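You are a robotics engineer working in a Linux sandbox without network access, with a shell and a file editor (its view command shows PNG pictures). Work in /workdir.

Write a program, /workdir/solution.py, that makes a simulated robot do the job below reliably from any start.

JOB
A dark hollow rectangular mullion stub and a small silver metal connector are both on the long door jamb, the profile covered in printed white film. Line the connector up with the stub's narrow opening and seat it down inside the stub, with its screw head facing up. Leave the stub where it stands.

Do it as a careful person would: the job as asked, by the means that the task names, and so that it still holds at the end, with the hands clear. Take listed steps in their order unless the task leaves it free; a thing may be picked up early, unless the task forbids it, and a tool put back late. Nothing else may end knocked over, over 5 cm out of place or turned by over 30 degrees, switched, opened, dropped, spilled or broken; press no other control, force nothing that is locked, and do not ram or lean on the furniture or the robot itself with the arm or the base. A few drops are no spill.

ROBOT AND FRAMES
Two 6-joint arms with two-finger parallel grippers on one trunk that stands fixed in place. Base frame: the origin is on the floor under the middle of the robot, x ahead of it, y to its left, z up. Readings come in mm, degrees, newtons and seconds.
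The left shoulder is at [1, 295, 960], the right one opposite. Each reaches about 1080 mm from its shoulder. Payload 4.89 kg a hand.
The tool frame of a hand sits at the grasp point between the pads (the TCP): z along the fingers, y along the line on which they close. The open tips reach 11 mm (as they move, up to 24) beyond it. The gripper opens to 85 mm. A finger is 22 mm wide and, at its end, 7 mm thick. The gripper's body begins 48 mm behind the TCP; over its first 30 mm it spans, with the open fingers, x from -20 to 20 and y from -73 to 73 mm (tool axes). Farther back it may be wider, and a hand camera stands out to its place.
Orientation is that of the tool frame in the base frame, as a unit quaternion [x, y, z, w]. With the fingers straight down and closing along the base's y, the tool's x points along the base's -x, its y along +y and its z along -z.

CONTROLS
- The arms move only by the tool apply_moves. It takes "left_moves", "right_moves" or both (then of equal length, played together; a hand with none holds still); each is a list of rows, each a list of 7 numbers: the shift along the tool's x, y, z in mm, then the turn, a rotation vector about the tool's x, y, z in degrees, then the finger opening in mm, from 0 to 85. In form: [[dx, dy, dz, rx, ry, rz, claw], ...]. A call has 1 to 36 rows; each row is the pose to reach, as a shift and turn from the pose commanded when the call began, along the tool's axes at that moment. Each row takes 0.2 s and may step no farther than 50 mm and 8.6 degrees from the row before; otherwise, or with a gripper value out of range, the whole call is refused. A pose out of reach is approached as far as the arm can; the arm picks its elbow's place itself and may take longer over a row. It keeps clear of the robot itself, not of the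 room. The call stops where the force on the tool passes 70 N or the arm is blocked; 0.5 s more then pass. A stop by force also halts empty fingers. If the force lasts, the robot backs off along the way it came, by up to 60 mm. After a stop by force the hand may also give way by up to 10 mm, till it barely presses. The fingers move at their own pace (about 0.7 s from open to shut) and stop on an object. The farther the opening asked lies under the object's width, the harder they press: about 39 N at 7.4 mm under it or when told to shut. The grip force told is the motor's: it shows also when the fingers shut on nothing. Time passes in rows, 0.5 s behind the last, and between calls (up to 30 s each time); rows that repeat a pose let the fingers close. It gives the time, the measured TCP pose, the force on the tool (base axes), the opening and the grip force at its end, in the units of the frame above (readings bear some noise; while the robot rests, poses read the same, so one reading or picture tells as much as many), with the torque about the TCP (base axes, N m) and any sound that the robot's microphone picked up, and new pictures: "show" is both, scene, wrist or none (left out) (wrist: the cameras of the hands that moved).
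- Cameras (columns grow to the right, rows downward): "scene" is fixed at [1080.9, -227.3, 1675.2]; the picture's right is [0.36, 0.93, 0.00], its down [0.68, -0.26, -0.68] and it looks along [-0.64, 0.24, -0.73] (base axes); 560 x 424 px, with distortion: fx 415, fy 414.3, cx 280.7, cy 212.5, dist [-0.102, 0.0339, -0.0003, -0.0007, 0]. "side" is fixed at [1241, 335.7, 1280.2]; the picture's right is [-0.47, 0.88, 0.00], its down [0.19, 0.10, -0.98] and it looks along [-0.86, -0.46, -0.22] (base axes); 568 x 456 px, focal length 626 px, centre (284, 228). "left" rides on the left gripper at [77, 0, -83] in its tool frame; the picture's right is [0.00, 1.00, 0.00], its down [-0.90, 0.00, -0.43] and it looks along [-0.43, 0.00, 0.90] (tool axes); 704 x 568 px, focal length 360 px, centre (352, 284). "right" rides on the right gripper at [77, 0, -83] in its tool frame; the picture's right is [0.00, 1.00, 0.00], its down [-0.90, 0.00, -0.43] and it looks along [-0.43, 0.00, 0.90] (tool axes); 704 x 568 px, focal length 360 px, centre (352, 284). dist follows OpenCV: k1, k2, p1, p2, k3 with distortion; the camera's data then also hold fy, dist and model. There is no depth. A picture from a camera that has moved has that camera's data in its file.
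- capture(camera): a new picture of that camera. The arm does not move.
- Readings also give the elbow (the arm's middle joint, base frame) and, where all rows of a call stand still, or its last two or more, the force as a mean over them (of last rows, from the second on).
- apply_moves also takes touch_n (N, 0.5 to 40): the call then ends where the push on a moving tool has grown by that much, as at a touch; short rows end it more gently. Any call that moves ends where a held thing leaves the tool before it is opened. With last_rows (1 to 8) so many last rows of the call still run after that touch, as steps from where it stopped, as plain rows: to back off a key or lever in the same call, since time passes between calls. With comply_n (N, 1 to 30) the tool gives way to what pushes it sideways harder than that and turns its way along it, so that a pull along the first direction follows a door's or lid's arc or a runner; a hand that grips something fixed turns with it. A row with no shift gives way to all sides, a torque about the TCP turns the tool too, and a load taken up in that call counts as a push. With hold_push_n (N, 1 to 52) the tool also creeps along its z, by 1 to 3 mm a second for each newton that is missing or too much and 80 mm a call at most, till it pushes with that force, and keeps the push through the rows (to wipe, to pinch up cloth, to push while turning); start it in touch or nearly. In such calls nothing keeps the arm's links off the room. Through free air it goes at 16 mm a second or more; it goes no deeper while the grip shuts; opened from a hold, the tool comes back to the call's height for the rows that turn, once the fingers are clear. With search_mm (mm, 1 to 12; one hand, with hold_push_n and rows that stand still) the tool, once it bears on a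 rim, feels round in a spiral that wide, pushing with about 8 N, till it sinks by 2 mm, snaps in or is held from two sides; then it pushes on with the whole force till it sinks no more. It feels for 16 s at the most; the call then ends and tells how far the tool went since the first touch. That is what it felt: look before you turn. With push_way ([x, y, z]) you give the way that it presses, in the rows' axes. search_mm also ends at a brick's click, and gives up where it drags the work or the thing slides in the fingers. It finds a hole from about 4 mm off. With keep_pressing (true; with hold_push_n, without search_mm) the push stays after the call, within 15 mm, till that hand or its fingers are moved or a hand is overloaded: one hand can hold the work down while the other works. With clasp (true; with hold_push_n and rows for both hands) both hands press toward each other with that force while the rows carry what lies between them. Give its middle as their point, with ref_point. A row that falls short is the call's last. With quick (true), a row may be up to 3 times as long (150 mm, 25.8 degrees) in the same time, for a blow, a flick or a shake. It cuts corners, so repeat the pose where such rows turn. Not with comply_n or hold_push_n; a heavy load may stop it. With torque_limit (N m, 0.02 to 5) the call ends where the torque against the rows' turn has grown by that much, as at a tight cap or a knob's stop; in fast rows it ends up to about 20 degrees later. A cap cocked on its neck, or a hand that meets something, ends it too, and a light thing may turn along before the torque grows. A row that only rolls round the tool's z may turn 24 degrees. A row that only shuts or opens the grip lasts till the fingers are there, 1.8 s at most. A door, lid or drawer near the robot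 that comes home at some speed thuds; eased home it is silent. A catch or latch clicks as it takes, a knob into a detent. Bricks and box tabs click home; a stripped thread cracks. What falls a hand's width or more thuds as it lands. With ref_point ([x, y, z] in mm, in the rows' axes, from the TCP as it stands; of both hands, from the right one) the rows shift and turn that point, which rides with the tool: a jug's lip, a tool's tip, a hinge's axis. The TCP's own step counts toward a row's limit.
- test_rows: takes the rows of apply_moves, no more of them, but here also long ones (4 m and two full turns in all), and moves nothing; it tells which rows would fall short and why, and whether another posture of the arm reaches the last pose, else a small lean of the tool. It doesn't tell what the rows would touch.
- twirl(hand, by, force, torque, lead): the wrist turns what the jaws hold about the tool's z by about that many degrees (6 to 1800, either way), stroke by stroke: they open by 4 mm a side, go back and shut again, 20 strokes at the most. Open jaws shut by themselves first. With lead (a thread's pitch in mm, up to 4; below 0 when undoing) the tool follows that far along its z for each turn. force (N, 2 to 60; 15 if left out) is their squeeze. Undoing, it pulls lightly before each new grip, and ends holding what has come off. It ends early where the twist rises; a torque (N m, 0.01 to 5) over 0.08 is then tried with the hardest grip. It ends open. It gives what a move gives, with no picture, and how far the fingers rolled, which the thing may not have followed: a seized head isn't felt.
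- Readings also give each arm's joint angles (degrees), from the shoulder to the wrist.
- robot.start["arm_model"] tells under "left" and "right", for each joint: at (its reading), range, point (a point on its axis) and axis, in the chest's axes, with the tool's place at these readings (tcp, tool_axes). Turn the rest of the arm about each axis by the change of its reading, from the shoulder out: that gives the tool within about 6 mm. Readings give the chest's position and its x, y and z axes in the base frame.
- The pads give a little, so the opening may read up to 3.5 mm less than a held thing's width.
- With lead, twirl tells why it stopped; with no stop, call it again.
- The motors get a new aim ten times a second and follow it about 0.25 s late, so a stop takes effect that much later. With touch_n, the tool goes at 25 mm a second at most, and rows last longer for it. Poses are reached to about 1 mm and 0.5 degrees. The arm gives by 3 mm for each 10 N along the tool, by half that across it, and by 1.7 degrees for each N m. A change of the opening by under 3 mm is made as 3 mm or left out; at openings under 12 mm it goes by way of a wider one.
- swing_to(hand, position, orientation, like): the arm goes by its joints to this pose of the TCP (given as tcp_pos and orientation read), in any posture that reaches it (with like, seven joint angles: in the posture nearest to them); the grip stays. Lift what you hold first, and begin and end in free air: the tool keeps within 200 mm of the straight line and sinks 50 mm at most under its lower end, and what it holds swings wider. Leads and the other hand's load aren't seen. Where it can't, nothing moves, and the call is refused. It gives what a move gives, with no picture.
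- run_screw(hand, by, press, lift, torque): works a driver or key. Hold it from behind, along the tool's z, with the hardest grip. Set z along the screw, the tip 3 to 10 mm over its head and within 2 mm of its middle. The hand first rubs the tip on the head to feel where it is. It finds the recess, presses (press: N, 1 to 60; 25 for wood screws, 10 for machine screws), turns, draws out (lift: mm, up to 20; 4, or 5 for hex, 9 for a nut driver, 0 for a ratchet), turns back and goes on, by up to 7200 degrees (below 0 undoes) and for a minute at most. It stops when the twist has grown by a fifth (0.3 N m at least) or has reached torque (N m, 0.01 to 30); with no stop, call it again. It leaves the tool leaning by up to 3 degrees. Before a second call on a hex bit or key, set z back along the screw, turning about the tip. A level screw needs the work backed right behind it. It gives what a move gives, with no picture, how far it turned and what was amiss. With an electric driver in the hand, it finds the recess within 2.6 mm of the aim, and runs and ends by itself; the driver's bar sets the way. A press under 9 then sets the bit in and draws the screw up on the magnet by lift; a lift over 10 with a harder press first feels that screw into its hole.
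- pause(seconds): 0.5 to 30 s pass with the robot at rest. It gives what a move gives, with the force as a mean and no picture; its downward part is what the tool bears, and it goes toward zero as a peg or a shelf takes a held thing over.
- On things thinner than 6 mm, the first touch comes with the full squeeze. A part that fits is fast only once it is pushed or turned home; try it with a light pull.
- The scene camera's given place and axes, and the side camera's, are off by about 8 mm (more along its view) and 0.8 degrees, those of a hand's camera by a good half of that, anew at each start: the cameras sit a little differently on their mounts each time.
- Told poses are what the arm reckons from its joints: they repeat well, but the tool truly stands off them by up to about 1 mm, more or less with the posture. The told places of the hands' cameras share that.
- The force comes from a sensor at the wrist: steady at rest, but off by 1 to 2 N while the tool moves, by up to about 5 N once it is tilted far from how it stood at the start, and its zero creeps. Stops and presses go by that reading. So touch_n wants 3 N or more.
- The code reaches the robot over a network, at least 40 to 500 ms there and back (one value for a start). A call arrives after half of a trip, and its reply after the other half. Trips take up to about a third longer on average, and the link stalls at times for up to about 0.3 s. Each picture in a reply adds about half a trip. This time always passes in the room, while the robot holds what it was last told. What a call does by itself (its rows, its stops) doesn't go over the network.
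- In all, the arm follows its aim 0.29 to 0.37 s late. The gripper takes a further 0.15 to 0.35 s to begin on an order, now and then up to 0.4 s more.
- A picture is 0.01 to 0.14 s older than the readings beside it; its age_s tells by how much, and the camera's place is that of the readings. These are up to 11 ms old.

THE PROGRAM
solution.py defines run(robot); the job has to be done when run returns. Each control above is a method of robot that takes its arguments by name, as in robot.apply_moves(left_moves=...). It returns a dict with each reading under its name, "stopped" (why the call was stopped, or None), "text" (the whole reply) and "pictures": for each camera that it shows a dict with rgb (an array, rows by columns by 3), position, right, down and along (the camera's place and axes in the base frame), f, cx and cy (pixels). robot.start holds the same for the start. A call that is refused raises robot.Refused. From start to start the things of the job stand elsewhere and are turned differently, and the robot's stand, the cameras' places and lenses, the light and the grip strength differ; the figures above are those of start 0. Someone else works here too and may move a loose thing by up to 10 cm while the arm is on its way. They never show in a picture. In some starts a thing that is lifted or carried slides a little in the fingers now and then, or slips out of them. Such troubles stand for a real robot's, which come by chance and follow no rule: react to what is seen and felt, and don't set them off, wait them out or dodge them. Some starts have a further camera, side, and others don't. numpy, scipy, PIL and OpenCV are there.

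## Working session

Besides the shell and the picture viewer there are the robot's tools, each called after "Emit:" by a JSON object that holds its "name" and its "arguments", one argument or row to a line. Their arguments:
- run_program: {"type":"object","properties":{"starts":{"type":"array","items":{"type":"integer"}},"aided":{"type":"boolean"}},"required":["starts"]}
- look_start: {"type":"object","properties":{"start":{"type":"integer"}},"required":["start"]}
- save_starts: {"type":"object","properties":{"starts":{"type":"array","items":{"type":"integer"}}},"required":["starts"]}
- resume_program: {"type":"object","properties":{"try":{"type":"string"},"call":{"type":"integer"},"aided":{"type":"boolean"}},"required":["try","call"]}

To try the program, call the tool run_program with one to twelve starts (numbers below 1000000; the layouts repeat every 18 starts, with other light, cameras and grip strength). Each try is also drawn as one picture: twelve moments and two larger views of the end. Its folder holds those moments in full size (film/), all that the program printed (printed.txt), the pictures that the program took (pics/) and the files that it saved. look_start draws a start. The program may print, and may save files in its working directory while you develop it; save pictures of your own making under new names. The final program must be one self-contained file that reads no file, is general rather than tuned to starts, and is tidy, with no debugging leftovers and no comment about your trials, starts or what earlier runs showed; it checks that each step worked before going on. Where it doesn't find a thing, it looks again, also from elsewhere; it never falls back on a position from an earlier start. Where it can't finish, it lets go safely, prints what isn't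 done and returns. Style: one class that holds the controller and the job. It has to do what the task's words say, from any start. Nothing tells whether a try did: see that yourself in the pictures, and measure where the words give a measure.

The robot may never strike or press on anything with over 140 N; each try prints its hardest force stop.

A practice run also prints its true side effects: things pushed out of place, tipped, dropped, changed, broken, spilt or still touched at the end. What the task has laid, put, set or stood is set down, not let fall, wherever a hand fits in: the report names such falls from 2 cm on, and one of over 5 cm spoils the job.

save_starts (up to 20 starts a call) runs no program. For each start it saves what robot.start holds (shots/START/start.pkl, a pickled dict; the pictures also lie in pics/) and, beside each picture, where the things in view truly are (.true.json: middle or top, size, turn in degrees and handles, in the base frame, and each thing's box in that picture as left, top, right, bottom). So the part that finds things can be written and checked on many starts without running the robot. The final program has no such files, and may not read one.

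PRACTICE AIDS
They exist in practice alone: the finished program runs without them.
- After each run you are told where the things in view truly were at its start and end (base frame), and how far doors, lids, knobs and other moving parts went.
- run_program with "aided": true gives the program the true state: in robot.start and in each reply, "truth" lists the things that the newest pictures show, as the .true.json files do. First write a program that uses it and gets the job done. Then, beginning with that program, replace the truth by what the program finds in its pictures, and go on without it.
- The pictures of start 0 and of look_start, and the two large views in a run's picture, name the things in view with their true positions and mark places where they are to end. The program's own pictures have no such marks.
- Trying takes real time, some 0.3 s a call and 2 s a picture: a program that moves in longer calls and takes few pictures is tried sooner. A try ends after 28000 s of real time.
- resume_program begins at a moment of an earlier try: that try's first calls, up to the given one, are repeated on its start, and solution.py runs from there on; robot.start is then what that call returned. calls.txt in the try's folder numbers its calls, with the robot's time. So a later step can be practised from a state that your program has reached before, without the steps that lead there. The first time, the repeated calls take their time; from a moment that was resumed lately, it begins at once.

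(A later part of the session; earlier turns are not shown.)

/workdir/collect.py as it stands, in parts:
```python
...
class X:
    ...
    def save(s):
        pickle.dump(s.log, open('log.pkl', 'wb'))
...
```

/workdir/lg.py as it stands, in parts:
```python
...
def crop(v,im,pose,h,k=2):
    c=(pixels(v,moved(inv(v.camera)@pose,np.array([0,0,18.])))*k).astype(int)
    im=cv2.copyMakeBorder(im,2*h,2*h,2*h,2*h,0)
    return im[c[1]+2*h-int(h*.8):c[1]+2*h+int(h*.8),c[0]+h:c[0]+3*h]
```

Emit:
{"name": "run_program", "arguments": {
  "starts": [3006,3007,3008,3009,3010,3011,3012,3013,3014],
  "aided": false
}}

```text
start 3006: the program ran to its end; ended at 67 s after 36 calls; force stops 0; side effects: none; picture: runs/026_start3006/film.png
truly, at the start (base frame, mm): mullion connector middle [825.0, -8.0, 990.0], turned 79.0 degrees; short mullion stub bore top [600.0, 14.0, 975.0], turned 108.0 degrees; short mullion stub middle [599.0, 18.0, 997.0], turned 108.0 degrees; jamb end channel middle [524.0, -2.0, 959.0], slid to 7.0 (shut 0.0, open 20.0)
truly, at the end (base frame, mm): mullion connector middle [600.0, 15.0, 990.0], turned 107.0 degrees; short mullion stub bore top [600.0, 14.0, 975.0], turned 108.0 degrees
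truly, parts that move: jamb end channel slides from 0 (shut) to 20 (open) mm: 7 at the start, 7 to 7 on the way, 7 at the end; first connector far cheek slides from 0 (shut) to 3 (open) mm: 3.2 at the start, 3.2 to 3.2 on the way, 3.2 at the end; first connector screw turns from 0 (shut) to 1800 (open) degrees: 1800 at the start, 1800 to 1800 on the way, 1800 at the end; first connector near cheek slides from 0 (shut) to 3 (open) mm: 3.2 at the start, 3.2 to 3.2 on the way, 3.2 at the end; first connector screw shank slides from 0 (shut) to 4 (open) mm: 4 at the start, 4 to 4 on the way, 4 at the end
The connector is seated in the stub, screw head up.

start 3007: the program ran to its end; ended at 111 s after 59 calls; force stops 0; side effects: none; picture: runs/026_start3007/film.png
truly, at the start (base frame, mm): mullion connector middle [991.0, 3.0, 990.0], turned 43.0 degrees; short mullion stub bore top [650.0, -30.0, 975.0], turned 180.0 degrees; jamb end channel middle [574.0, -2.0, 959.0], slid to 7.0 (shut 0.0, open 20.0); short mullion stub middle [646.0, -30.0, 997.0], turned 180.0 degrees
truly, at the end (base frame, mm): mullion connector middle [649.0, -30.0, 990.0], turned -1.0 degrees; short mullion stub bore top [650.0, -30.0, 975.0], turned 180.0 degrees
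truly, parts that move: jamb end channel slides from 0 (shut) to 20 (open) mm: 7 at the start, 7 to 7 on the way, 7 at the end; first connector far cheek slides from 0 (shut) to 3 (open) mm: 3.2 at the start, 3.2 to 3.2 on the way, 3.2 at the end; first connector screw turns from 0 (shut) to 1800 (open) degrees: 1800 at the start, 1800 to 1800 on the way, 1800 at the end; first connector near cheek slides from 0 (shut) to 3 (open) mm: 3.2 at the start, 3.2 to 3.2 on the way, 3.2 at the end; first connector screw shank slides from 0 (shut) to 4 (open) mm: 4 at the start, 4 to 4 on the way, 4 at the end
The connector is seated in the stub, screw head up.

start 3008: the program ran to its end; ended at 109 s after 57 calls; force stops 0; side effects: none; picture: runs/026_start3008/film.png
truly, at the start (base frame, mm): mullion connector middle [902.0, -10.0, 990.0], turned 172.0 degrees; short mullion stub bore top [582.0, -29.0, 975.0], turned 133.0 degrees; short mullion stub middle [579.0, -26.0, 997.0], turned 133.0 degrees; jamb end channel middle [524.0, -2.0, 959.0], slid to 7.0 (shut 0.0, open 20.0)
truly, at the end (base frame, mm): mullion connector middle [582.0, -28.0, 990.0], turned 132.0 degrees; short mullion stub bore top [581.0, -28.0, 975.0], turned 133.0 degrees
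truly, parts that move: jamb end channel slides from 0 (shut) to 20 (open) mm: 7 at the start, 7 to 7 on the way, 7 at the end; first connector far cheek slides from 0 (shut) to 3 (open) mm: 3.2 at the start, 3.2 to 3.2 on the way, 3.2 at the end; first connector screw turns from 0 (shut) to 1800 (open) degrees: 1800 at the start, 1800 to 1800 on the way, 1800 at the end; first connector near cheek slides from 0 (shut) to 3 (open) mm: 3.2 at the start, 3.2 to 3.2 on the way, 3.2 at the end
The connector is seated in the stub, screw head up.

start 3009: the program ran to its end; ended at 104 s after 55 calls; force stops 0; side effects: none; picture: runs/026_start3009/film.png
truly, at the start (base frame, mm): mullion connector middle [882.0, 16.0, 990.0], turned 139.0 degrees; short mullion stub bore top [613.0, 8.0, 975.0], turned -102.0 degrees; short mullion stub middle [612.0, 4.0, 997.0], turned -102.0 degrees; jamb end channel middle [574.0, -2.0, 959.0], slid to 7.0 (shut 0.0, open 20.0)
truly, at the end (base frame, mm): mullion connector middle [613.0, 7.0, 990.0], turned 78.0 degrees; short mullion stub bore top [613.0, 7.0, 975.0], turned -102.0 degrees
truly, parts that move: jamb end channel slides from 0 (shut) to 20 (open) mm: 7 at the start, 7 to 7 on the way, 7 at the end; first connector far cheek slides from 0 (shut) to 3 (open) mm: 3.2 at the start, 3.2 to 3.2 on the way, 3.2 at the end; first connector screw turns from 0 (shut) to 1800 (open) degrees: 1800 at the start, 1800 to 1800 on the way, 1800 at the end; first connector near cheek slides from 0 (shut) to 3 (open) mm: 3.2 at the start, 3.2 to 3.2 on the way, 3.2 at the end
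The connector is seated in the stub, screw head up.

start 3010: the program ran to its end; ended at 83 s after 37 calls; force stops 0; side effects: none; picture: runs/026_start3010/film.png
truly, at the start (base frame, mm): mullion connector middle [736.0, -28.0, 990.0], turned 17.0 degrees; short mullion stub bore top [591.0, 9.0, 975.0], turned 154.0 degrees; short mullion stub middle [587.0, 11.0, 997.0], turned 154.0 degrees; jamb end channel middle [524.0, -2.0, 959.0], slid to 7.0 (shut 0.0, open 20.0); first connector screw middle [736.0, -28.0, 1004.0], turned to 1800.0 degrees (shut 0.0, open 1800.0); first connector near cheek middle [742.0, -46.0, 992.0], slid to 3.2 (shut 0.0, open 3.0); first connector far cheek middle [730.0, -10.0, 992.0], slid to 3.2 (shut 0.0, open 3.0)
truly, at the end (base frame, mm): mullion connector middle [590.0, 9.0, 990.0], turned -26.0 degrees; short mullion stub bore top [589.0, 10.0, 975.0], turned 154.0 degrees
truly, parts that move: jamb end channel slides from 0 (shut) to 20 (open) mm: 7 at the start, 7 to 7 on the way, 7 at the end; first connector screw turns from 0 (shut) to 1800 (open) degrees: 1800 at the start, 1800 to 1800 on the way, 1800 at the end; first connector near cheek slides from 0 (shut) to 3 (open) mm: 3.2 at the start, 3.2 to 3.2 on the way, 3.2 at the end; first connector far cheek slides from 0 (shut) to 3 (open) mm: 3.2 at the start, 3.2 to 3.2 on the way, 3.2 at the end
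The connector is seated in the stub, screw head up.

start 3011: the program ran to its end; ended at 107 s after 57 calls; force stops 0; side effects: none; picture: runs/026_start3011/film.png
truly, at the start (base frame, mm): mullion connector middle [953.0, -59.0, 990.0], turned 81.0 degrees; short mullion stub bore top [600.0, -36.0, 975.0], turned -106.0 degrees; short mullion stub middle [599.0, -40.0, 997.0], turned -106.0 degrees; jamb end channel middle [524.0, -52.0, 959.0], slid to 7.0 (shut 0.0, open 20.0)
truly, at the end (base frame, mm): mullion connector middle [600.0, -38.0, 990.0], turned 74.0 degrees; short mullion stub bore top [600.0, -37.0, 975.0], turned -106.0 degrees
truly, parts that move: jamb end channel slides from 0 (shut) to 20 (open) mm: 7 at the start, 7 to 7 on the way, 7 at the end; first connector far cheek slides from 0 (shut) to 3 (open) mm: 3.2 at the start, 3.2 to 3.2 on the way, 3.2 at the end; first connector screw turns from 0 (shut) to 1800 (open) degrees: 1800 at the start, 1800 to 1800 on the way, 1800 at the end; first connector near cheek slides from 0 (shut) to 3 (open) mm: 3.2 at the start, 3.2 to 3.2 on the way, 3.2 at the end
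The connector is seated in the stub, screw head up.

start 3012: the program ran to its end; ended at 75 s after 38 calls; force stops 0; side effects: none; picture: runs/026_start3012/film.png
truly, at the start (base frame, mm): mullion connector middle [905.0, 41.0, 990.0], turned -116.0 degrees; short mullion stub bore top [698.0, 61.0, 975.0], turned -73.0 degrees; jamb end channel middle [524.0, 48.0, 959.0], slid to 7.0 (shut 0.0, open 20.0); short mullion stub middle [699.0, 57.0, 997.0], turned -73.0 degrees
truly, at the end (base frame, mm): mullion connector middle [698.0, 60.0, 990.0], turned -73.0 degrees; short mullion stub bore top [698.0, 60.0, 975.0], turned -73.0 degrees
truly, parts that move: jamb end channel slides from 0 (shut) to 20 (open) mm: 7 at the start, 7 to 7 on the way, 7 at the end; first connector near cheek slides from 0 (shut) to 3 (open) mm: 3.2 at the start, 3.2 to 3.2 on the way, 3.2 at the end; first connector screw turns from 0 (shut) to 1800 (open) degrees: 1800 at the start, 1800 to 1800 on the way, 1800 at the end; first connector far cheek slides from 0 (shut) to 3 (open) mm: 3.2 at the start, 3.2 to 3.2 on the way, 3.2 at the end; first connector screw shank slides from 0 (shut) to 4 (open) mm: 4 at the start, 4 to 4 on the way, 4 at the end
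The connector is seated in the stub, screw head up.

start 3013: the program ran to its end; ended at 125 s after 57 calls; force stops 0; side effects: none; picture: runs/026_start3013/film.png
truly, at the start (base frame, mm): mullion connector middle [902.0, -39.0, 990.0], turned -157.0 degrees; short mullion stub bore top [747.0, -52.0, 975.0], turned 84.0 degrees; jamb end channel middle [524.0, -52.0, 959.0], slid to 7.0 (shut 0.0, open 20.0); short mullion stub middle [747.0, -48.0, 997.0], turned 84.0 degrees
truly, at the end (base frame, mm): mullion connector middle [747.0, -52.0, 990.0], turned -96.0 degrees; short mullion stub bore top [747.0, -52.0, 975.0], turned 84.0 degrees
truly, parts that move: jamb end channel slides from 0 (shut) to 20 (open) mm: 7 at the start, 7 to 7 on the way, 7 at the end; first connector screw turns from 0 (shut) to 1800 (open) degrees: 1800 at the start, 1800 to 1800 on the way, 1800 at the end; first connector near cheek slides from 0 (shut) to 3 (open) mm: 3.2 at the start, 3.2 to 3.2 on the way, 3.2 at the end; first connector far cheek slides from 0 (shut) to 3 (open) mm: 3.2 at the start, 3.2 to 3.2 on the way, 3.2 at the end; first connector screw shank slides from 0 (shut) to 4 (open) mm: 4 at the start, 4 to 4 on the way, 4 at the end
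The connector is seated in the stub, screw head up.

start 3014: the program ran to its end; ended at 134 s after 60 calls; force stops 0; side effects: none; picture: runs/026_start3014/film.png
truly, at the start (base frame, mm): mullion connector middle [900.0, -27.0, 990.0], turned 166.0 degrees; short mullion stub bore top [631.0, -5.0, 975.0], turned -21.0 degrees; jamb end channel middle [524.0, -2.0, 959.0], slid to 7.0 (shut 0.0, open 20.0); short mullion stub middle [635.0, -6.0, 997.0], turned -21.0 degrees
truly, at the end (base frame, mm): mullion connector middle [633.0, -5.0, 990.0], turned 160.0 degrees; short mullion stub bore top [631.0, -5.0, 975.0], turned -21.0 degrees
truly, parts that move: jamb end channel slides from 0 (shut) to 20 (open) mm: 7 at the start, 7 to 7 on the way, 7 at the end; first connector far cheek slides from 0 (shut) to 3 (open) mm: 3.2 at the start, 3.2 to 3.2 on the way, 3.2 at the end; first connector screw turns from 0 (shut) to 1800 (open) degrees: 1800 at the start, 1800 to 1800 on the way, 1800 at the end; first connector near cheek slides from 0 (shut) to 3 (open) mm: 3.2 at the start, 3.2 to 3.2 on the way, 3.2 at the end
The connector is seated in the stub, screw head up.
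```

Emit:
{"name": "run_program", "arguments": {
  "starts": [3015,3016,3017,3018,3019,3020,3021,3022,3023],
  "aided": false
}}

```text
start 3015: the program ran to its end; ended at 74 s after 37 calls; force stops 0; side effects: none; picture: runs/027_start3015/film.png
truly, at the start (base frame, mm): mullion connector middle [878.0, -36.0, 990.0], turned -27.0 degrees; short mullion stub bore top [737.0, -34.0, 975.0], turned -75.0 degrees; jamb end channel middle [524.0, -52.0, 959.0], slid to 7.0 (shut 0.0, open 20.0); short mullion stub middle [738.0, -38.0, 997.0], turned -75.0 degrees; driver bit middle [533.0, -427.0, 810.0], turned 4.0 degrees; short black offcut middle [584.0, -422.0, 812.0], turned 16.0 degrees; driver bit middle [533.0, -438.0, 810.0], turned 4.0 degrees
truly, at the end (base frame, mm): mullion connector middle [738.0, -35.0, 990.0], turned -74.0 degrees; short mullion stub bore top [737.0, -36.0, 975.0], turned -74.0 degrees
truly, parts that move: jamb end channel slides from 0 (shut) to 20 (open) mm: 7 at the start, 7 to 7 on the way, 7 at the end; first connector near cheek slides from 0 (shut) to 3 (open) mm: 3.2 at the start, 3.2 to 3.2 on the way, 3.2 at the end; first connector screw turns from 0 (shut) to 1800 (open) degrees: 1800 at the start, 1800 to 1800 on the way, 1800 at the end; first connector far cheek slides from 0 (shut) to 3 (open) mm: 3.2 at the start, 3.2 to 3.2 on the way, 3.2 at the end; first connector screw shank slides from 0 (shut) to 4 (open) mm: 4 at the start, 4 to 4 on the way, 4 at the end
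The connector is seated in the stub, screw head up.

start 3016: the program ran to its end; ended at 134 s after 62 calls; force stops 0; side effects: none; picture: runs/027_start3016/film.png
truly, at the start (base frame, mm): mullion connector middle [751.0, -49.0, 990.0], turned -21.0 degrees; short mullion stub bore top [633.0, -32.0, 975.0], turned -146.0 degrees; short mullion stub middle [630.0, -34.0, 997.0], turned -146.0 degrees; jamb end channel middle [524.0, -52.0, 959.0], slid to 7.0 (shut 0.0, open 20.0); first connector near cheek middle [744.0, -67.0, 992.0], slid to 3.2 (shut 0.0, open 3.0); first connector screw middle [751.0, -49.0, 1004.0], turned to 1800.0 degrees (shut 0.0, open 1800.0); first connector far cheek middle [758.0, -32.0, 992.0], slid to 3.2 (shut 0.0, open 3.0)
truly, at the end (base frame, mm): mullion connector middle [632.0, -32.0, 990.0], turned 34.0 degrees; short mullion stub bore top [632.0, -33.0, 975.0], turned -146.0 degrees
truly, parts that move: jamb end channel slides from 0 (shut) to 20 (open) mm: 7 at the start, 7 to 7 on the way, 7 at the end; first connector near cheek slides from 0 (shut) to 3 (open) mm: 3.2 at the start, 3.2 to 3.2 on the way, 3.2 at the end; first connector screw turns from 0 (shut) to 1800 (open) degrees: 1800 at the start, 1800 to 1800 on the way, 1800 at the end; first connector far cheek slides from 0 (shut) to 3 (open) mm: 3.2 at the start, 3.2 to 3.2 on the way, 3.2 at the end; first connector screw shank slides from 0 (shut) to 4 (open) mm: 4 at the start, 4 to 4 on the way, 4 at the end
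Setback: the connector slipped out of the fingers.
The connector is seated in the stub, screw head up.

start 3017: the program ran to its end; ended at 193 s after 103 calls; force stops 0; side effects: none; picture: runs/027_start3017/film.png
truly, at the start (base frame, mm): mullion connector middle [975.0, 47.0, 990.0], turned -146.0 degrees; short mullion stub bore top [588.0, 38.0, 975.0], turned 47.0 degrees; short mullion stub middle [591.0, 41.0, 997.0], turned 47.0 degrees; jamb end channel middle [524.0, 48.0, 959.0], slid to 7.0 (shut 0.0, open 20.0); driver bit middle [533.0, -327.0, 810.0], turned 4.0 degrees; short black offcut middle [584.0, -322.0, 812.0], turned 16.0 degrees; driver bit middle [533.0, -338.0, 810.0], turned 4.0 degrees; tall white offcut middle [561.0, -369.0, 815.0], turned -71.0 degrees; small bit box middle [533.0, -333.0, 807.0], turned -86.0 degrees; teal tapping block middle [616.0, -339.0, 813.0], turned -70.0 degrees; long grey offcut middle [425.0, -351.0, 805.0], turned -80.0 degrees; tall white offcut middle [577.0, -396.0, 815.0], turned -71.0 degrees; steel air screwdriver direction switch middle [512.0, -386.0, 802.0], slid to 0.0 (shut 0.0, open 12.0); long screw middle [591.0, -428.0, 828.0], turned 17.0 degrees; steel air screwdriver middle [419.0, -448.0, 834.0], turned -72.0 degrees; long screw middle [586.0, -445.0, 831.0], turned 123.0 degrees
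truly, at the end (base frame, mm): mullion connector middle [589.0, 39.0, 990.0], turned -134.0 degrees; short mullion stub bore top [589.0, 39.0, 975.0], turned 47.0 degrees
truly, parts that move: jamb end channel slides from 0 (shut) to 20 (open) mm: 7 at the start, 7 to 7 on the way, 7 at the end; steel air screwdriver direction switch slides from 0 (shut) to 12 (open) mm: 0 at the start, 0 to 0 on the way, 0 at the end; first connector near cheek slides from 0 (shut) to 3 (open) mm: 3.2 at the start, 3.2 to 3.2 on the way, 3.2 at the end; first connector screw turns from 0 (shut) to 1800 (open) degrees: 1800 at the start, 1800 to 1800 on the way, 1800 at the end; first connector far cheek slides from 0 (shut) to 3 (open) mm: 3.2 at the start, 3.2 to 3.2 on the way, 3.2 at the end; first connector screw shank slides from 0 (shut) to 4 (open) mm: 4 at the start, 4 to 4 on the way, 4 at the end
Setback: the connector slipped out of the fingers.
Setback: the connector slipped out of the fingers.
The connector is seated in the stub, screw head up.

start 3018: the program ran to its end; ended at 70 s after 37 calls; force stops 0; side effects: none; picture: runs/027_start3018/film.png
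truly, at the start (base frame, mm): mullion connector middle [759.0, -12.0, 990.0], turned -84.0 degrees; short mullion stub bore top [544.0, 23.0, 975.0], turned -91.0 degrees; short mullion stub middle [544.0, 19.0, 997.0], turned -91.0 degrees; jamb end channel middle [524.0, -2.0, 959.0], slid to 7.0 (shut 0.0, open 20.0); first connector near cheek middle [741.0, -14.0, 992.0], slid to 3.2 (shut 0.0, open 3.0); first connector screw middle [759.0, -12.0, 1004.0], turned to 1800.0 degrees (shut 0.0, open 1800.0); first connector far cheek middle [777.0, -10.0, 992.0], slid to 3.2 (shut 0.0, open 3.0)
truly, at the end (base frame, mm): mullion connector middle [545.0, 22.0, 990.0], turned -91.0 degrees; short mullion stub bore top [544.0, 22.0, 975.0], turned -91.0 degrees
truly, parts that move: jamb end channel slides from 0 (shut) to 20 (open) mm: 7 at the start, 7 to 7 on the way, 7 at the end; first connector near cheek slides from 0 (shut) to 3 (open) mm: 3.2 at the start, 3.2 to 3.2 on the way, 3.2 at the end; first connector screw turns from 0 (shut) to 1800 (open) degrees: 1800 at the start, 1800 to 1800 on the way, 1800 at the end; first connector far cheek slides from 0 (shut) to 3 (open) mm: 3.2 at the start, 3.2 to 3.2 on the way, 3.2 at the end
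The connector is seated in the stub, screw head up.

start 3019: the program ran to its end; ended at 108 s after 59 calls; force stops 0; side effects: none; picture: runs/027_start3019/film.png
truly, at the start (base frame, mm): mullion connector middle [940.0, 3.0, 990.0], turned -85.0 degrees; short mullion stub bore top [703.0, 18.0, 975.0], turned 1.0 degrees; jamb end channel middle [574.0, -2.0, 959.0], slid to 7.0 (shut 0.0, open 20.0)
truly, at the end (base frame, mm): mullion connector middle [704.0, 18.0, 990.0], turned 1.0 degrees; short mullion stub bore top [703.0, 18.0, 975.0], turned 1.0 degrees
truly, parts that move: jamb end channel slides from 0 (shut) to 20 (open) mm: 7 at the start, 7 to 7 on the way, 7 at the end; first connector near cheek slides from 0 (shut) to 3 (open) mm: 3.2 at the start, 3.2 to 3.2 on the way, 3.2 at the end; first connector screw turns from 0 (shut) to 1800 (open) degrees: 1800 at the start, 1800 to 1800 on the way, 1800 at the end; first connector far cheek slides from 0 (shut) to 3 (open) mm: 3.2 at the start, 3.2 to 3.2 on the way, 3.2 at the end
The connector is seated in the stub, screw head up.

start 3020: the program ran to its end; ended at 131 s after 60 calls; force stops 0; side effects: none; picture: runs/027_start3020/film.png
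truly, at the start (base frame, mm): mullion connector middle [960.0, 79.0, 990.0], turned -83.0 degrees; short mullion stub bore top [840.0, 60.0, 975.0], turned -156.0 degrees; jamb end channel middle [524.0, 48.0, 959.0], slid to 7.0 (shut 0.0, open 20.0)
truly, at the end (base frame, mm): mullion connector middle [839.0, 59.0, 990.0], turned 24.0 degrees; short mullion stub bore top [839.0, 59.0, 975.0], turned -156.0 degrees
truly, parts that move: jamb end channel slides from 0 (shut) to 20 (open) mm: 7 at the start, 7 to 7 on the way, 7 at the end; first connector near cheek slides from 0 (shut) to 3 (open) mm: 3.2 at the start, 3.2 to 3.2 on the way, 3.2 at the end; first connector screw turns from 0 (shut) to 1800 (open) degrees: 1800 at the start, 1800 to 1800 on the way, 1800 at the end; first connector far cheek slides from 0 (shut) to 3 (open) mm: 3.2 at the start, 3.2 to 3.2 on the way, 3.2 at the end
The connector is seated in the stub, screw head up.

start 3021: the program ran to its end; ended at 117 s after 58 calls; force stops 0; side effects: none; picture: runs/027_start3021/film.png
truly, at the start (base frame, mm): mullion connector middle [946.0, 69.0, 990.0], turned 122.0 degrees; short mullion stub bore top [651.0, 57.0, 975.0], turned -148.0 degrees; jamb end channel middle [574.0, 48.0, 959.0], slid to 7.0 (shut 0.0, open 20.0); short mullion stub middle [648.0, 55.0, 997.0], turned -148.0 degrees; long grey offcut middle [476.0, -351.0, 805.0], turned -80.0 degrees
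truly, at the end (base frame, mm): mullion connector middle [651.0, 57.0, 990.0], turned 31.0 degrees; short mullion stub bore top [651.0, 57.0, 975.0], turned -148.0 degrees
truly, parts that move: jamb end channel slides from 0 (shut) to 20 (open) mm: 7 at the start, 7 to 7 on the way, 7 at the end; first connector far cheek slides from 0 (shut) to 3 (open) mm: 3.2 at the start, 3.2 to 3.2 on the way, 3.2 at the end; first connector screw turns from 0 (shut) to 1800 (open) degrees: 1800 at the start, 1800 to 1800 on the way, 1800 at the end; first connector near cheek slides from 0 (shut) to 3 (open) mm: 3.2 at the start, 3.2 to 3.2 on the way, 3.2 at the end
The connector is seated in the stub, screw head up.

start 3022: the program ran to its end; ended at 122 s after 60 calls; force stops 0; side effects: none; picture: runs/027_start3022/film.png
truly, at the start (base frame, mm): mullion connector middle [968.0, 10.0, 990.0], turned 103.0 degrees; short mullion stub bore top [640.0, 4.0, 975.0], turned 7.0 degrees; jamb end channel middle [524.0, -2.0, 959.0], slid to 7.0 (shut 0.0, open 20.0); short mullion stub middle [644.0, 5.0, 997.0], turned 7.0 degrees
truly, at the end (base frame, mm): mullion connector middle [640.0, 5.0, 990.0], turned -172.0 degrees; short mullion stub bore top [640.0, 4.0, 975.0], turned 7.0 degrees
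truly, parts that move: jamb end channel slides from 0 (shut) to 20 (open) mm: 7 at the start, 7 to 7 on the way, 7 at the end; first connector far cheek slides from 0 (shut) to 3 (open) mm: 3.2 at the start, 3.2 to 3.2 on the way, 3.2 at the end; first connector screw turns from 0 (shut) to 1800 (open) degrees: 1800 at the start, 1800 to 1800 on the way, 1800 at the end; first connector near cheek slides from 0 (shut) to 3 (open) mm: 3.2 at the start, 3.2 to 3.2 on the way, 3.2 at the end
The connector is seated in the stub, screw head up.

start 3023: the program ran to its end; ended at 107 s after 57 calls; force stops 0; side effects: none; picture: runs/027_start3023/film.png
truly, at the start (base frame, mm): mullion connector middle [959.0, 38.0, 990.0], turned -11.0 degrees; short mullion stub bore top [611.0, -20.0, 975.0], turned 180.0 degrees; jamb end channel middle [524.0, -2.0, 959.0], slid to 7.0 (shut 0.0, open 20.0); short mullion stub middle [607.0, -20.0, 997.0], turned 180.0 degrees
truly, at the end (base frame, mm): mullion connector middle [610.0, -20.0, 990.0], turned 0.0 degrees; short mullion stub bore top [610.0, -20.0, 975.0], turned 180.0 degrees
truly, parts that move: jamb end channel slides from 0 (shut) to 20 (open) mm: 7 at the start, 7 to 7 on the way, 7 at the end; first connector near cheek slides from 0 (shut) to 3 (open) mm: 3.2 at the start, 3.2 to 3.2 on the way, 3.2 at the end; first connector screw turns from 0 (shut) to 1800 (open) degrees: 1800 at the start, 1800 to 1800 on the way, 1800 at the end; first connector far cheek slides from 0 (shut) to 3 (open) mm: 3.2 at the start, 3.2 to 3.2 on the way, 3.2 at the end; first connector screw shank slides from 0 (shut) to 4 (open) mm: 4 at the start, 4 to 4 on the way, 4 at the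 end
The connector is seated in the stub, screw head up.
```

View /workdir/runs/026_start3014/film.png

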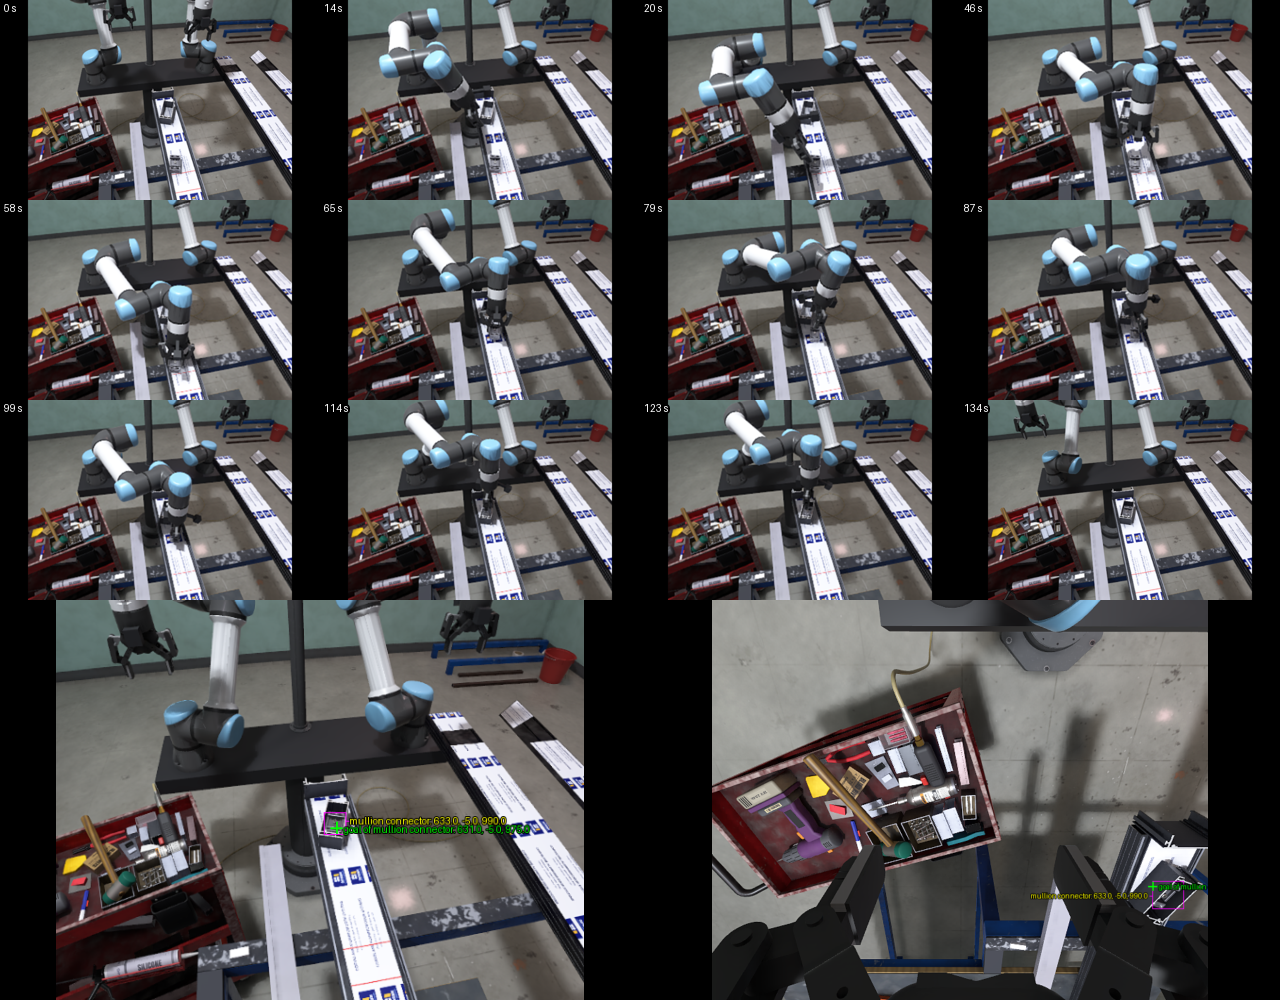

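```bash
cd /workdir && cat > sheet.py <<'EOF'
import sys, glob, os
from PIL import Image, ImageDraw
out=sys.argv[1]; dirs=[]
for p in sys.argv[2:]: dirs+=sorted(glob.glob(f'runs/{p}_start*'))
W,H=300,250; cols=6; rows=(len(dirs)+cols-1)//cols
S=Image.new('RGB',(W*cols,H*rows))
for i,d in enumerate(dirs):
    f=sorted(glob.glob(d+'/pics/*.png'))[-1]
    im=Image.open(f).convert('RGB').crop((352-150,300-140,352+150,300+110))
    ImageDraw.Draw(im).text((4,4),d.split('start')[1],fill=(255,0,0))
    S.paste(im,(W*(i%cols),H*(i//cols)))
S.save(out)
EOF
python sheet.py ends1.png 026 027; ls runs/027_start3017/pics | tail -3
```

```text
115_right.png
124_right.json
124_right.png
```

View /workdir/ends1.png

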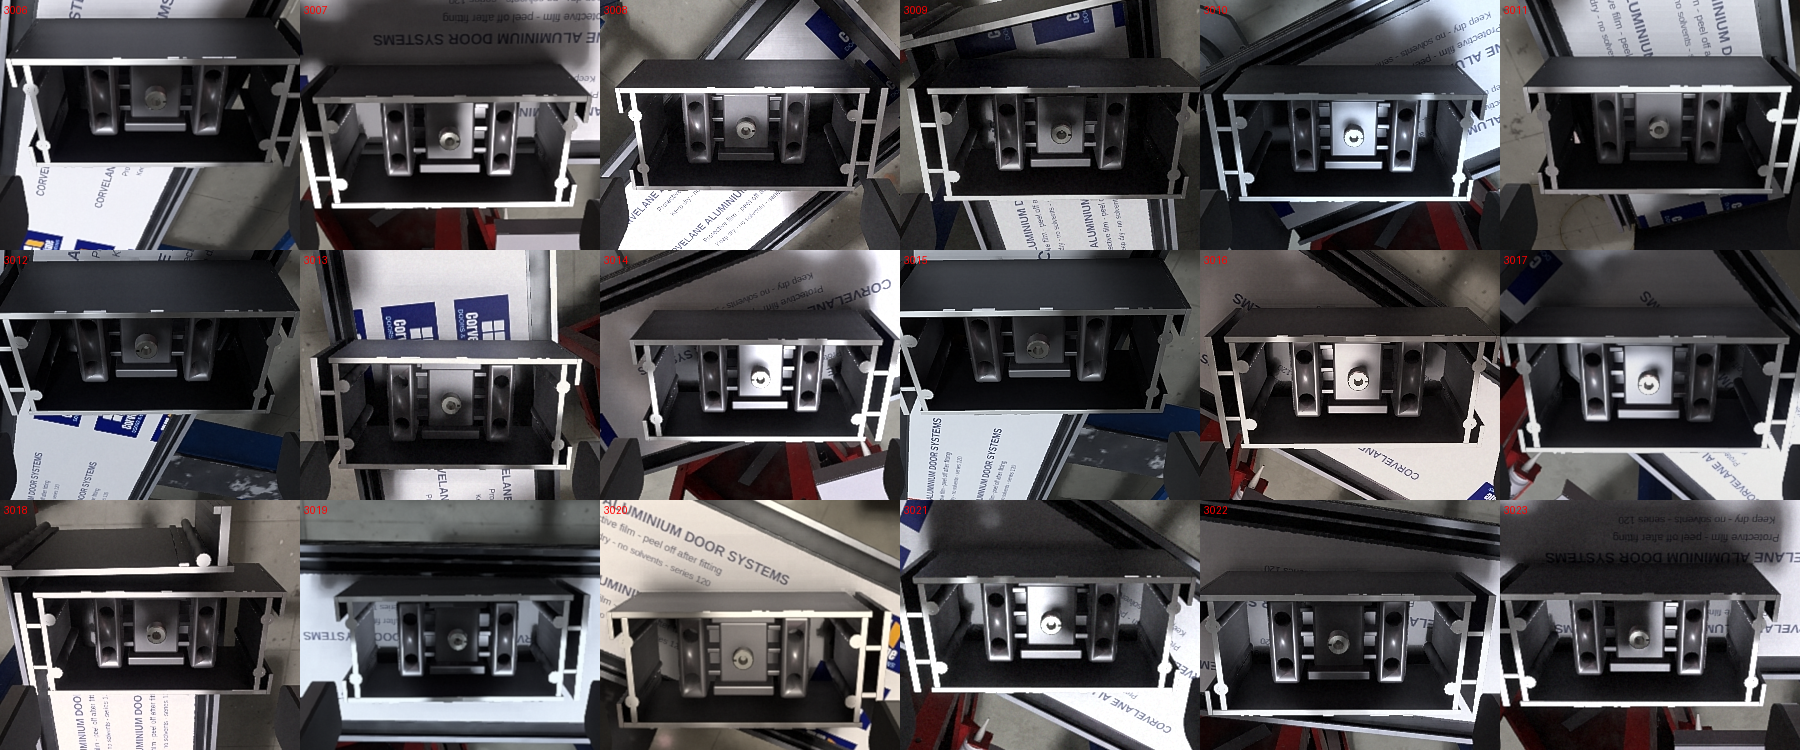

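Emit:
{"name": "run_program", "arguments": {
  "starts": [3024,3025,3026,3027,3028,3029,3030,3031,3032,3033,3034,3035],
  "aided": false
}}

```text
start 3024: the program ran to its end; ended at 77 s after 36 calls; force stops 0; side effects: none; picture: runs/028_start3024/film.png
truly, at the start (base frame, mm): mullion connector middle [825.0, -8.0, 990.0], turned 79.0 degrees; short mullion stub bore top [600.0, 14.0, 975.0], turned 108.0 degrees; short mullion stub middle [599.0, 18.0, 997.0], turned 108.0 degrees; jamb end channel middle [524.0, -2.0, 959.0], slid to 7.0 (shut 0.0, open 20.0)
truly, at the end (base frame, mm): mullion connector middle [600.0, 15.0, 990.0], turned 107.0 degrees; short mullion stub bore top [600.0, 14.0, 975.0], turned 108.0 degrees
truly, parts that move: jamb end channel slides from 0 (shut) to 20 (open) mm: 7 at the start, 7 to 7 on the way, 7 at the end; first connector far cheek slides from 0 (shut) to 3 (open) mm: 3.2 at the start, 3.2 to 3.2 on the way, 3.2 at the end; first connector screw turns from 0 (shut) to 1800 (open) degrees: 1800 at the start, 1800 to 1800 on the way, 1800 at the end; first connector near cheek slides from 0 (shut) to 3 (open) mm: 3.2 at the start, 3.2 to 3.2 on the way, 3.2 at the end; first connector screw shank slides from 0 (shut) to 4 (open) mm: 4 at the start, 4 to 4 on the way, 4 at the end
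The connector is seated in the stub, screw head up.

start 3025: the program ran to its end; ended at 106 s after 57 calls; force stops 0; side effects: none; picture: runs/028_start3025/film.png
truly, at the start (base frame, mm): mullion connector middle [991.0, 3.0, 990.0], turned 43.0 degrees; short mullion stub bore top [650.0, -30.0, 975.0], turned 180.0 degrees; jamb end channel middle [574.0, -2.0, 959.0], slid to 7.0 (shut 0.0, open 20.0); short mullion stub middle [646.0, -30.0, 997.0], turned 180.0 degrees
truly, at the end (base frame, mm): mullion connector middle [649.0, -30.0, 990.0], turned -1.0 degrees; short mullion stub bore top [649.0, -30.0, 975.0], turned 180.0 degrees
truly, parts that move: jamb end channel slides from 0 (shut) to 20 (open) mm: 7 at the start, 7 to 7 on the way, 7 at the end; first connector far cheek slides from 0 (shut) to 3 (open) mm: 3.2 at the start, 3.2 to 3.2 on the way, 3.2 at the end; first connector screw turns from 0 (shut) to 1800 (open) degrees: 1800 at the start, 1800 to 1800 on the way, 1800 at the end; first connector near cheek slides from 0 (shut) to 3 (open) mm: 3.2 at the start, 3.2 to 3.2 on the way, 3.2 at the end; first connector screw shank slides from 0 (shut) to 4 (open) mm: 4 at the start, 4 to 4 on the way, 4 at the end
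The connector is seated in the stub, screw head up.

start 3026: the program ran to its end; ended at 103 s after 57 calls; force stops 0; side effects: none; picture: runs/028_start3026/film.png
truly, at the start (base frame, mm): mullion connector middle [902.0, -10.0, 990.0], turned 172.0 degrees; short mullion stub bore top [582.0, -29.0, 975.0], turned 133.0 degrees; short mullion stub middle [579.0, -26.0, 997.0], turned 133.0 degrees; jamb end channel middle [524.0, -2.0, 959.0], slid to 7.0 (shut 0.0, open 20.0); driver bit middle [533.0, -377.0, 810.0], turned 4.0 degrees; short black offcut middle [584.0, -372.0, 812.0], turned 16.0 degrees; driver bit middle [533.0, -388.0, 810.0], turned 4.0 degrees; small bit box middle [533.0, -383.0, 807.0], turned -86.0 degrees
truly, at the end (base frame, mm): mullion connector middle [581.0, -27.0, 990.0], turned 133.0 degrees; short mullion stub bore top [581.0, -28.0, 975.0], turned 133.0 degrees
truly, parts that move: jamb end channel slides from 0 (shut) to 20 (open) mm: 7 at the start, 7 to 7 on the way, 7 at the end; first connector far cheek slides from 0 (shut) to 3 (open) mm: 3.2 at the start, 3.2 to 3.2 on the way, 3.2 at the end; first connector screw turns from 0 (shut) to 1800 (open) degrees: 1800 at the start, 1800 to 1800 on the way, 1800 at the end; first connector near cheek slides from 0 (shut) to 3 (open) mm: 3.2 at the start, 3.2 to 3.2 on the way, 3.2 at the end
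The connector is seated in the stub, screw head up.

start 3027: the program ran to its end; ended at 169 s after 86 calls; force stops 0; side effects: none; picture: runs/028_start3027/film.png
truly, at the start (base frame, mm): mullion connector middle [882.0, 16.0, 990.0], turned 139.0 degrees; short mullion stub bore top [613.0, 8.0, 975.0], turned -102.0 degrees; short mullion stub middle [612.0, 4.0, 997.0], turned -102.0 degrees; jamb end channel middle [574.0, -2.0, 959.0], slid to 7.0 (shut 0.0, open 20.0); driver bit middle [583.0, -377.0, 810.0], turned 4.0 degrees; driver bit middle [583.0, -388.0, 810.0], turned 4.0 degrees; short black offcut middle [634.0, -372.0, 812.0], turned 16.0 degrees; small bit box middle [583.0, -383.0, 807.0], turned -86.0 degrees; long grey offcut middle [475.0, -401.0, 805.0], turned -80.0 degrees; tall white offcut middle [611.0, -419.0, 815.0], turned -71.0 degrees; teal tapping block middle [666.0, -389.0, 813.0], turned -70.0 degrees
truly, at the end (base frame, mm): mullion connector middle [612.0, 7.0, 990.0], turned 78.0 degrees; short mullion stub bore top [613.0, 7.0, 975.0], turned -102.0 degrees
truly, parts that move: jamb end channel slides from 0 (shut) to 20 (open) mm: 7 at the start, 7 to 7 on the way, 7 at the end; first connector far cheek slides from 0 (shut) to 3 (open) mm: 3.2 at the start, 3.2 to 3.2 on the way, 3.2 at the end; first connector screw turns from 0 (shut) to 1800 (open) degrees: 1800 at the start, 1800 to 1800 on the way, 1800 at the end; first connector near cheek slides from 0 (shut) to 3 (open) mm: 3.2 at the start, 3.2 to 3.2 on the way, 3.2 at the end; first connector screw shank slides from 0 (shut) to 4 (open) mm: 4 at the start, 4 to 4 on the way, 4 at the end
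Setback: the connector slipped out of the fingers.
Setback: the connector slipped out of the fingers.
The connector is seated in the stub, screw head up.

start 3028: the program ran to its end; ended at 69 s after 37 calls; force stops 0; side effects: none; picture: runs/028_start3028/film.png
truly, at the start (base frame, mm): mullion connector middle [736.0, -28.0, 990.0], turned 17.0 degrees; short mullion stub bore top [591.0, 9.0, 975.0], turned 154.0 degrees; short mullion stub middle [587.0, 11.0, 997.0], turned 154.0 degrees; jamb end channel middle [524.0, -2.0, 959.0], slid to 7.0 (shut 0.0, open 20.0); first connector screw middle [736.0, -28.0, 1004.0], turned to 1800.0 degrees (shut 0.0, open 1800.0); first connector near cheek middle [742.0, -46.0, 992.0], slid to 3.2 (shut 0.0, open 3.0); first connector far cheek middle [730.0, -10.0, 992.0], slid to 3.2 (shut 0.0, open 3.0)
truly, at the end (base frame, mm): mullion connector middle [589.0, 9.0, 990.0], turned -25.0 degrees; short mullion stub bore top [591.0, 9.0, 975.0], turned 154.0 degrees
truly, parts that move: jamb end channel slides from 0 (shut) to 20 (open) mm: 7 at the start, 7 to 7 on the way, 7 at the end; first connector screw turns from 0 (shut) to 1800 (open) degrees: 1800 at the start, 1800 to 1800 on the way, 1800 at the end; first connector near cheek slides from 0 (shut) to 3 (open) mm: 3.2 at the start, 3.2 to 3.2 on the way, 3.2 at the end; first connector far cheek slides from 0 (shut) to 3 (open) mm: 3.2 at the start, 3.2 to 3.2 on the way, 3.2 at the end; first connector screw shank slides from 0 (shut) to 4 (open) mm: 4 at the start, 4 to 4 on the way, 4 at the end
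The connector is seated in the stub, screw head up.

start 3029: the program ran to its end; ended at 138 s after 68 calls; force stops 0; side effects: none; picture: runs/028_start3029/film.png
truly, at the start (base frame, mm): mullion connector middle [953.0, -59.0, 990.0], turned 81.0 degrees; short mullion stub bore top [600.0, -36.0, 975.0], turned -106.0 degrees; short mullion stub middle [599.0, -40.0, 997.0], turned -106.0 degrees; jamb end channel middle [524.0, -52.0, 959.0], slid to 7.0 (shut 0.0, open 20.0); driver bit middle [533.0, -427.0, 810.0], turned 4.0 degrees; short black offcut middle [584.0, -422.0, 812.0], turned 16.0 degrees
truly, at the end (base frame, mm): mullion connector middle [600.0, -37.0, 990.0], turned 73.0 degrees; short mullion stub bore top [600.0, -37.0, 975.0], turned -106.0 degrees
truly, parts that move: jamb end channel slides from 0 (shut) to 20 (open) mm: 7 at the start, 7 to 7 on the way, 7 at the end; first connector far cheek slides from 0 (shut) to 3 (open) mm: 3.2 at the start, 3.2 to 3.2 on the way, 3.2 at the end; first connector screw turns from 0 (shut) to 1800 (open) degrees: 1800 at the start, 1800 to 1800 on the way, 1800 at the end; first connector near cheek slides from 0 (shut) to 3 (open) mm: 3.2 at the start, 3.2 to 3.2 on the way, 3.2 at the end
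Setback: the connector slipped out of the fingers.
The connector is seated in the stub, screw head up.

start 3030: the program ran to its end; ended at 81 s after 38 calls; force stops 0; side effects: none; picture: runs/028_start3030/film.png
truly, at the start (base frame, mm): mullion connector middle [905.0, 41.0, 990.0], turned -116.0 degrees; short mullion stub bore top [698.0, 61.0, 975.0], turned -73.0 degrees; jamb end channel middle [524.0, 48.0, 959.0], slid to 7.0 (shut 0.0, open 20.0)
truly, at the end (base frame, mm): mullion connector middle [698.0, 60.0, 990.0], turned -72.0 degrees; short mullion stub bore top [698.0, 61.0, 975.0], turned -73.0 degrees
truly, parts that move: jamb end channel slides from 0 (shut) to 20 (open) mm: 7 at the start, 7 to 7 on the way, 7 at the end; first connector near cheek slides from 0 (shut) to 3 (open) mm: 3.2 at the start, 3.2 to 3.2 on the way, 3.2 at the end; first connector screw turns from 0 (shut) to 1800 (open) degrees: 1800 at the start, 1800 to 1800 on the way, 1800 at the end; first connector far cheek slides from 0 (shut) to 3 (open) mm: 3.2 at the start, 3.2 to 3.2 on the way, 3.2 at the end; first connector screw shank slides from 0 (shut) to 4 (open) mm: 4 at the start, 4 to 4 on the way, 4 at the end
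The connector is seated in the stub, screw head up.

start 3031: the program ran to its end; ended at 164 s after 85 calls; force stops 0; side effects: none; picture: runs/028_start3031/film.png
truly, at the start (base frame, mm): mullion connector middle [902.0, -39.0, 990.0], turned -157.0 degrees; short mullion stub bore top [747.0, -52.0, 975.0], turned 84.0 degrees; jamb end channel middle [524.0, -52.0, 959.0], slid to 7.0 (shut 0.0, open 20.0)
truly, at the end (base frame, mm): mullion connector middle [747.0, -51.0, 990.0], turned -96.0 degrees; short mullion stub bore top [747.0, -52.0, 975.0], turned 84.0 degrees
truly, parts that move: jamb end channel slides from 0 (shut) to 20 (open) mm: 7 at the start, 7 to 7 on the way, 7 at the end; first connector screw turns from 0 (shut) to 1800 (open) degrees: 1800 at the start, 1800 to 1800 on the way, 1800 at the end; first connector near cheek slides from 0 (shut) to 3 (open) mm: 3.2 at the start, 3.2 to 3.2 on the way, 3.2 at the end; first connector far cheek slides from 0 (shut) to 3 (open) mm: 3.2 at the start, 3.2 to 3.2 on the way, 3.2 at the end; first connector screw shank slides from 0 (shut) to 4 (open) mm: 4 at the start, 4 to 4 on the way, 4 at the end
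Setback: the connector slipped out of the fingers.
The connector is seated in the stub, screw head up.

start 3032: the program ran to its end; ended at 98 s after 54 calls; force stops 0; side effects: none; picture: runs/028_start3032/film.png
truly, at the start (base frame, mm): mullion connector middle [900.0, -27.0, 990.0], turned 166.0 degrees; short mullion stub bore top [631.0, -5.0, 975.0], turned -21.0 degrees; jamb end channel middle [524.0, -2.0, 959.0], slid to 7.0 (shut 0.0, open 20.0); short mullion stub middle [635.0, -6.0, 997.0], turned -21.0 degrees
truly, at the end (base frame, mm): mullion connector middle [632.0, -5.0, 990.0], turned 159.0 degrees; short mullion stub bore top [631.0, -5.0, 975.0], turned -21.0 degrees
truly, parts that move: jamb end channel slides from 0 (shut) to 20 (open) mm: 7 at the start, 7 to 7 on the way, 7 at the end; first connector far cheek slides from 0 (shut) to 3 (open) mm: 3.2 at the start, 3.2 to 3.2 on the way, 3.2 at the end; first connector screw turns from 0 (shut) to 1800 (open) degrees: 1800 at the start, 1800 to 1800 on the way, 1800 at the end; first connector near cheek slides from 0 (shut) to 3 (open) mm: 3.2 at the start, 3.2 to 3.2 on the way, 3.2 at the end; first connector screw shank slides from 0 (shut) to 4 (open) mm: 4 at the start, 4 to 4 on the way, 4 at the end
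The connector is seated in the stub, screw head up.

start 3033: the program ran to its end; ended at 77 s after 37 calls; force stops 0; side effects: none; picture: runs/028_start3033/film.png
truly, at the start (base frame, mm): mullion connector middle [878.0, -36.0, 990.0], turned -27.0 degrees; short mullion stub bore top [737.0, -34.0, 975.0], turned -75.0 degrees; jamb end channel middle [524.0, -52.0, 959.0], slid to 7.0 (shut 0.0, open 20.0); short mullion stub middle [738.0, -38.0, 997.0], turned -75.0 degrees
truly, at the end (base frame, mm): mullion connector middle [737.0, -35.0, 990.0], turned -75.0 degrees; short mullion stub bore top [737.0, -35.0, 975.0], turned -74.0 degrees
truly, parts that move: jamb end channel slides from 0 (shut) to 20 (open) mm: 7 at the start, 7 to 7 on the way, 7 at the end; first connector near cheek slides from 0 (shut) to 3 (open) mm: 3.2 at the start, 3.2 to 3.2 on the way, 3.2 at the end; first connector screw turns from 0 (shut) to 1800 (open) degrees: 1800 at the start, 1800 to 1800 on the way, 1800 at the end; first connector far cheek slides from 0 (shut) to 3 (open) mm: 3.2 at the start, 3.2 to 3.2 on the way, 3.2 at the end; first connector screw shank slides from 0 (shut) to 4 (open) mm: 4 at the start, 4 to 4 on the way, 4 at the end
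The connector is seated in the stub, screw head up.

start 3034: the program ran to its end; ended at 66 s after 36 calls; force stops 0; side effects: none; picture: runs/028_start3034/film.png
truly, at the start (base frame, mm): mullion connector middle [751.0, -49.0, 990.0], turned -21.0 degrees; short mullion stub bore top [633.0, -32.0, 975.0], turned -146.0 degrees; jamb end channel middle [524.0, -52.0, 959.0], slid to 7.0 (shut 0.0, open 20.0); short mullion stub middle [630.0, -34.0, 997.0], turned -146.0 degrees; first connector near cheek middle [744.0, -67.0, 992.0], slid to 3.2 (shut 0.0, open 3.0); first connector screw middle [751.0, -49.0, 1004.0], turned to 1800.0 degrees (shut 0.0, open 1800.0); driver bit middle [533.0, -427.0, 810.0], turned 4.0 degrees; driver bit middle [533.0, -438.0, 810.0], turned 4.0 degrees; first connector far cheek middle [758.0, -32.0, 992.0], slid to 3.2 (shut 0.0, open 3.0); short black offcut middle [584.0, -422.0, 812.0], turned 16.0 degrees; small bit box middle [533.0, -433.0, 807.0], turned -86.0 degrees; long grey offcut middle [425.0, -451.0, 805.0], turned -80.0 degrees; tall white offcut middle [561.0, -469.0, 815.0], turned -71.0 degrees; teal tapping block middle [616.0, -439.0, 813.0], turned -70.0 degrees
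truly, at the end (base frame, mm): mullion connector middle [632.0, -32.0, 990.0], turned 34.0 degrees; short mullion stub bore top [633.0, -32.0, 975.0], turned -146.0 degrees
truly, parts that move: jamb end channel slides from 0 (shut) to 20 (open) mm: 7 at the start, 7 to 7 on the way, 7 at the end; first connector near cheek slides from 0 (shut) to 3 (open) mm: 3.2 at the start, 3.2 to 3.2 on the way, 3.2 at the end; first connector screw turns from 0 (shut) to 1800 (open) degrees: 1800 at the start, 1800 to 1800 on the way, 1800 at the end; first connector far cheek slides from 0 (shut) to 3 (open) mm: 3.2 at the start, 3.2 to 3.2 on the way, 3.2 at the end
The connector is seated in the stub, screw head up.

start 3035: the program ran to its end; ended at 168 s after 79 calls; force stops 0; side effects: none; picture: runs/028_start3035/film.png
truly, at the start (base frame, mm): mullion connector middle [975.0, 47.0, 990.0], turned -146.0 degrees; short mullion stub bore top [588.0, 38.0, 975.0], turned 47.0 degrees; short mullion stub middle [591.0, 41.0, 997.0], turned 47.0 degrees; jamb end channel middle [524.0, 48.0, 959.0], slid to 7.0 (shut 0.0, open 20.0); driver bit middle [533.0, -327.0, 810.0], turned 4.0 degrees; driver bit middle [534.0, -337.0, 810.0], turned 4.0 degrees; long grey offcut middle [426.0, -351.0, 805.0], turned -80.0 degrees; short black offcut middle [584.0, -322.0, 812.0], turned 16.0 degrees; small bit box middle [533.0, -332.0, 807.0], turned -86.0 degrees
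truly, at the end (base frame, mm): mullion connector middle [589.0, 39.0, 990.0], turned -133.0 degrees; short mullion stub bore top [588.0, 38.0, 975.0], turned 47.0 degrees
truly, parts that move: jamb end channel slides from 0 (shut) to 20 (open) mm: 7 at the start, 7 to 7 on the way, 7 at the end; first connector near cheek slides from 0 (shut) to 3 (open) mm: 3.2 at the start, 3.2 to 3.2 on the way, 3.2 at the end; first connector screw turns from 0 (shut) to 1800 (open) degrees: 1800 at the start, 1800 to 1800 on the way, 1800 at the end; first connector far cheek slides from 0 (shut) to 3 (open) mm: 3.2 at the start, 3.2 to 3.2 on the way, 3.2 at the end
Setback: the connector slipped out of the fingers.
The connector is seated in the stub, screw head up.
```

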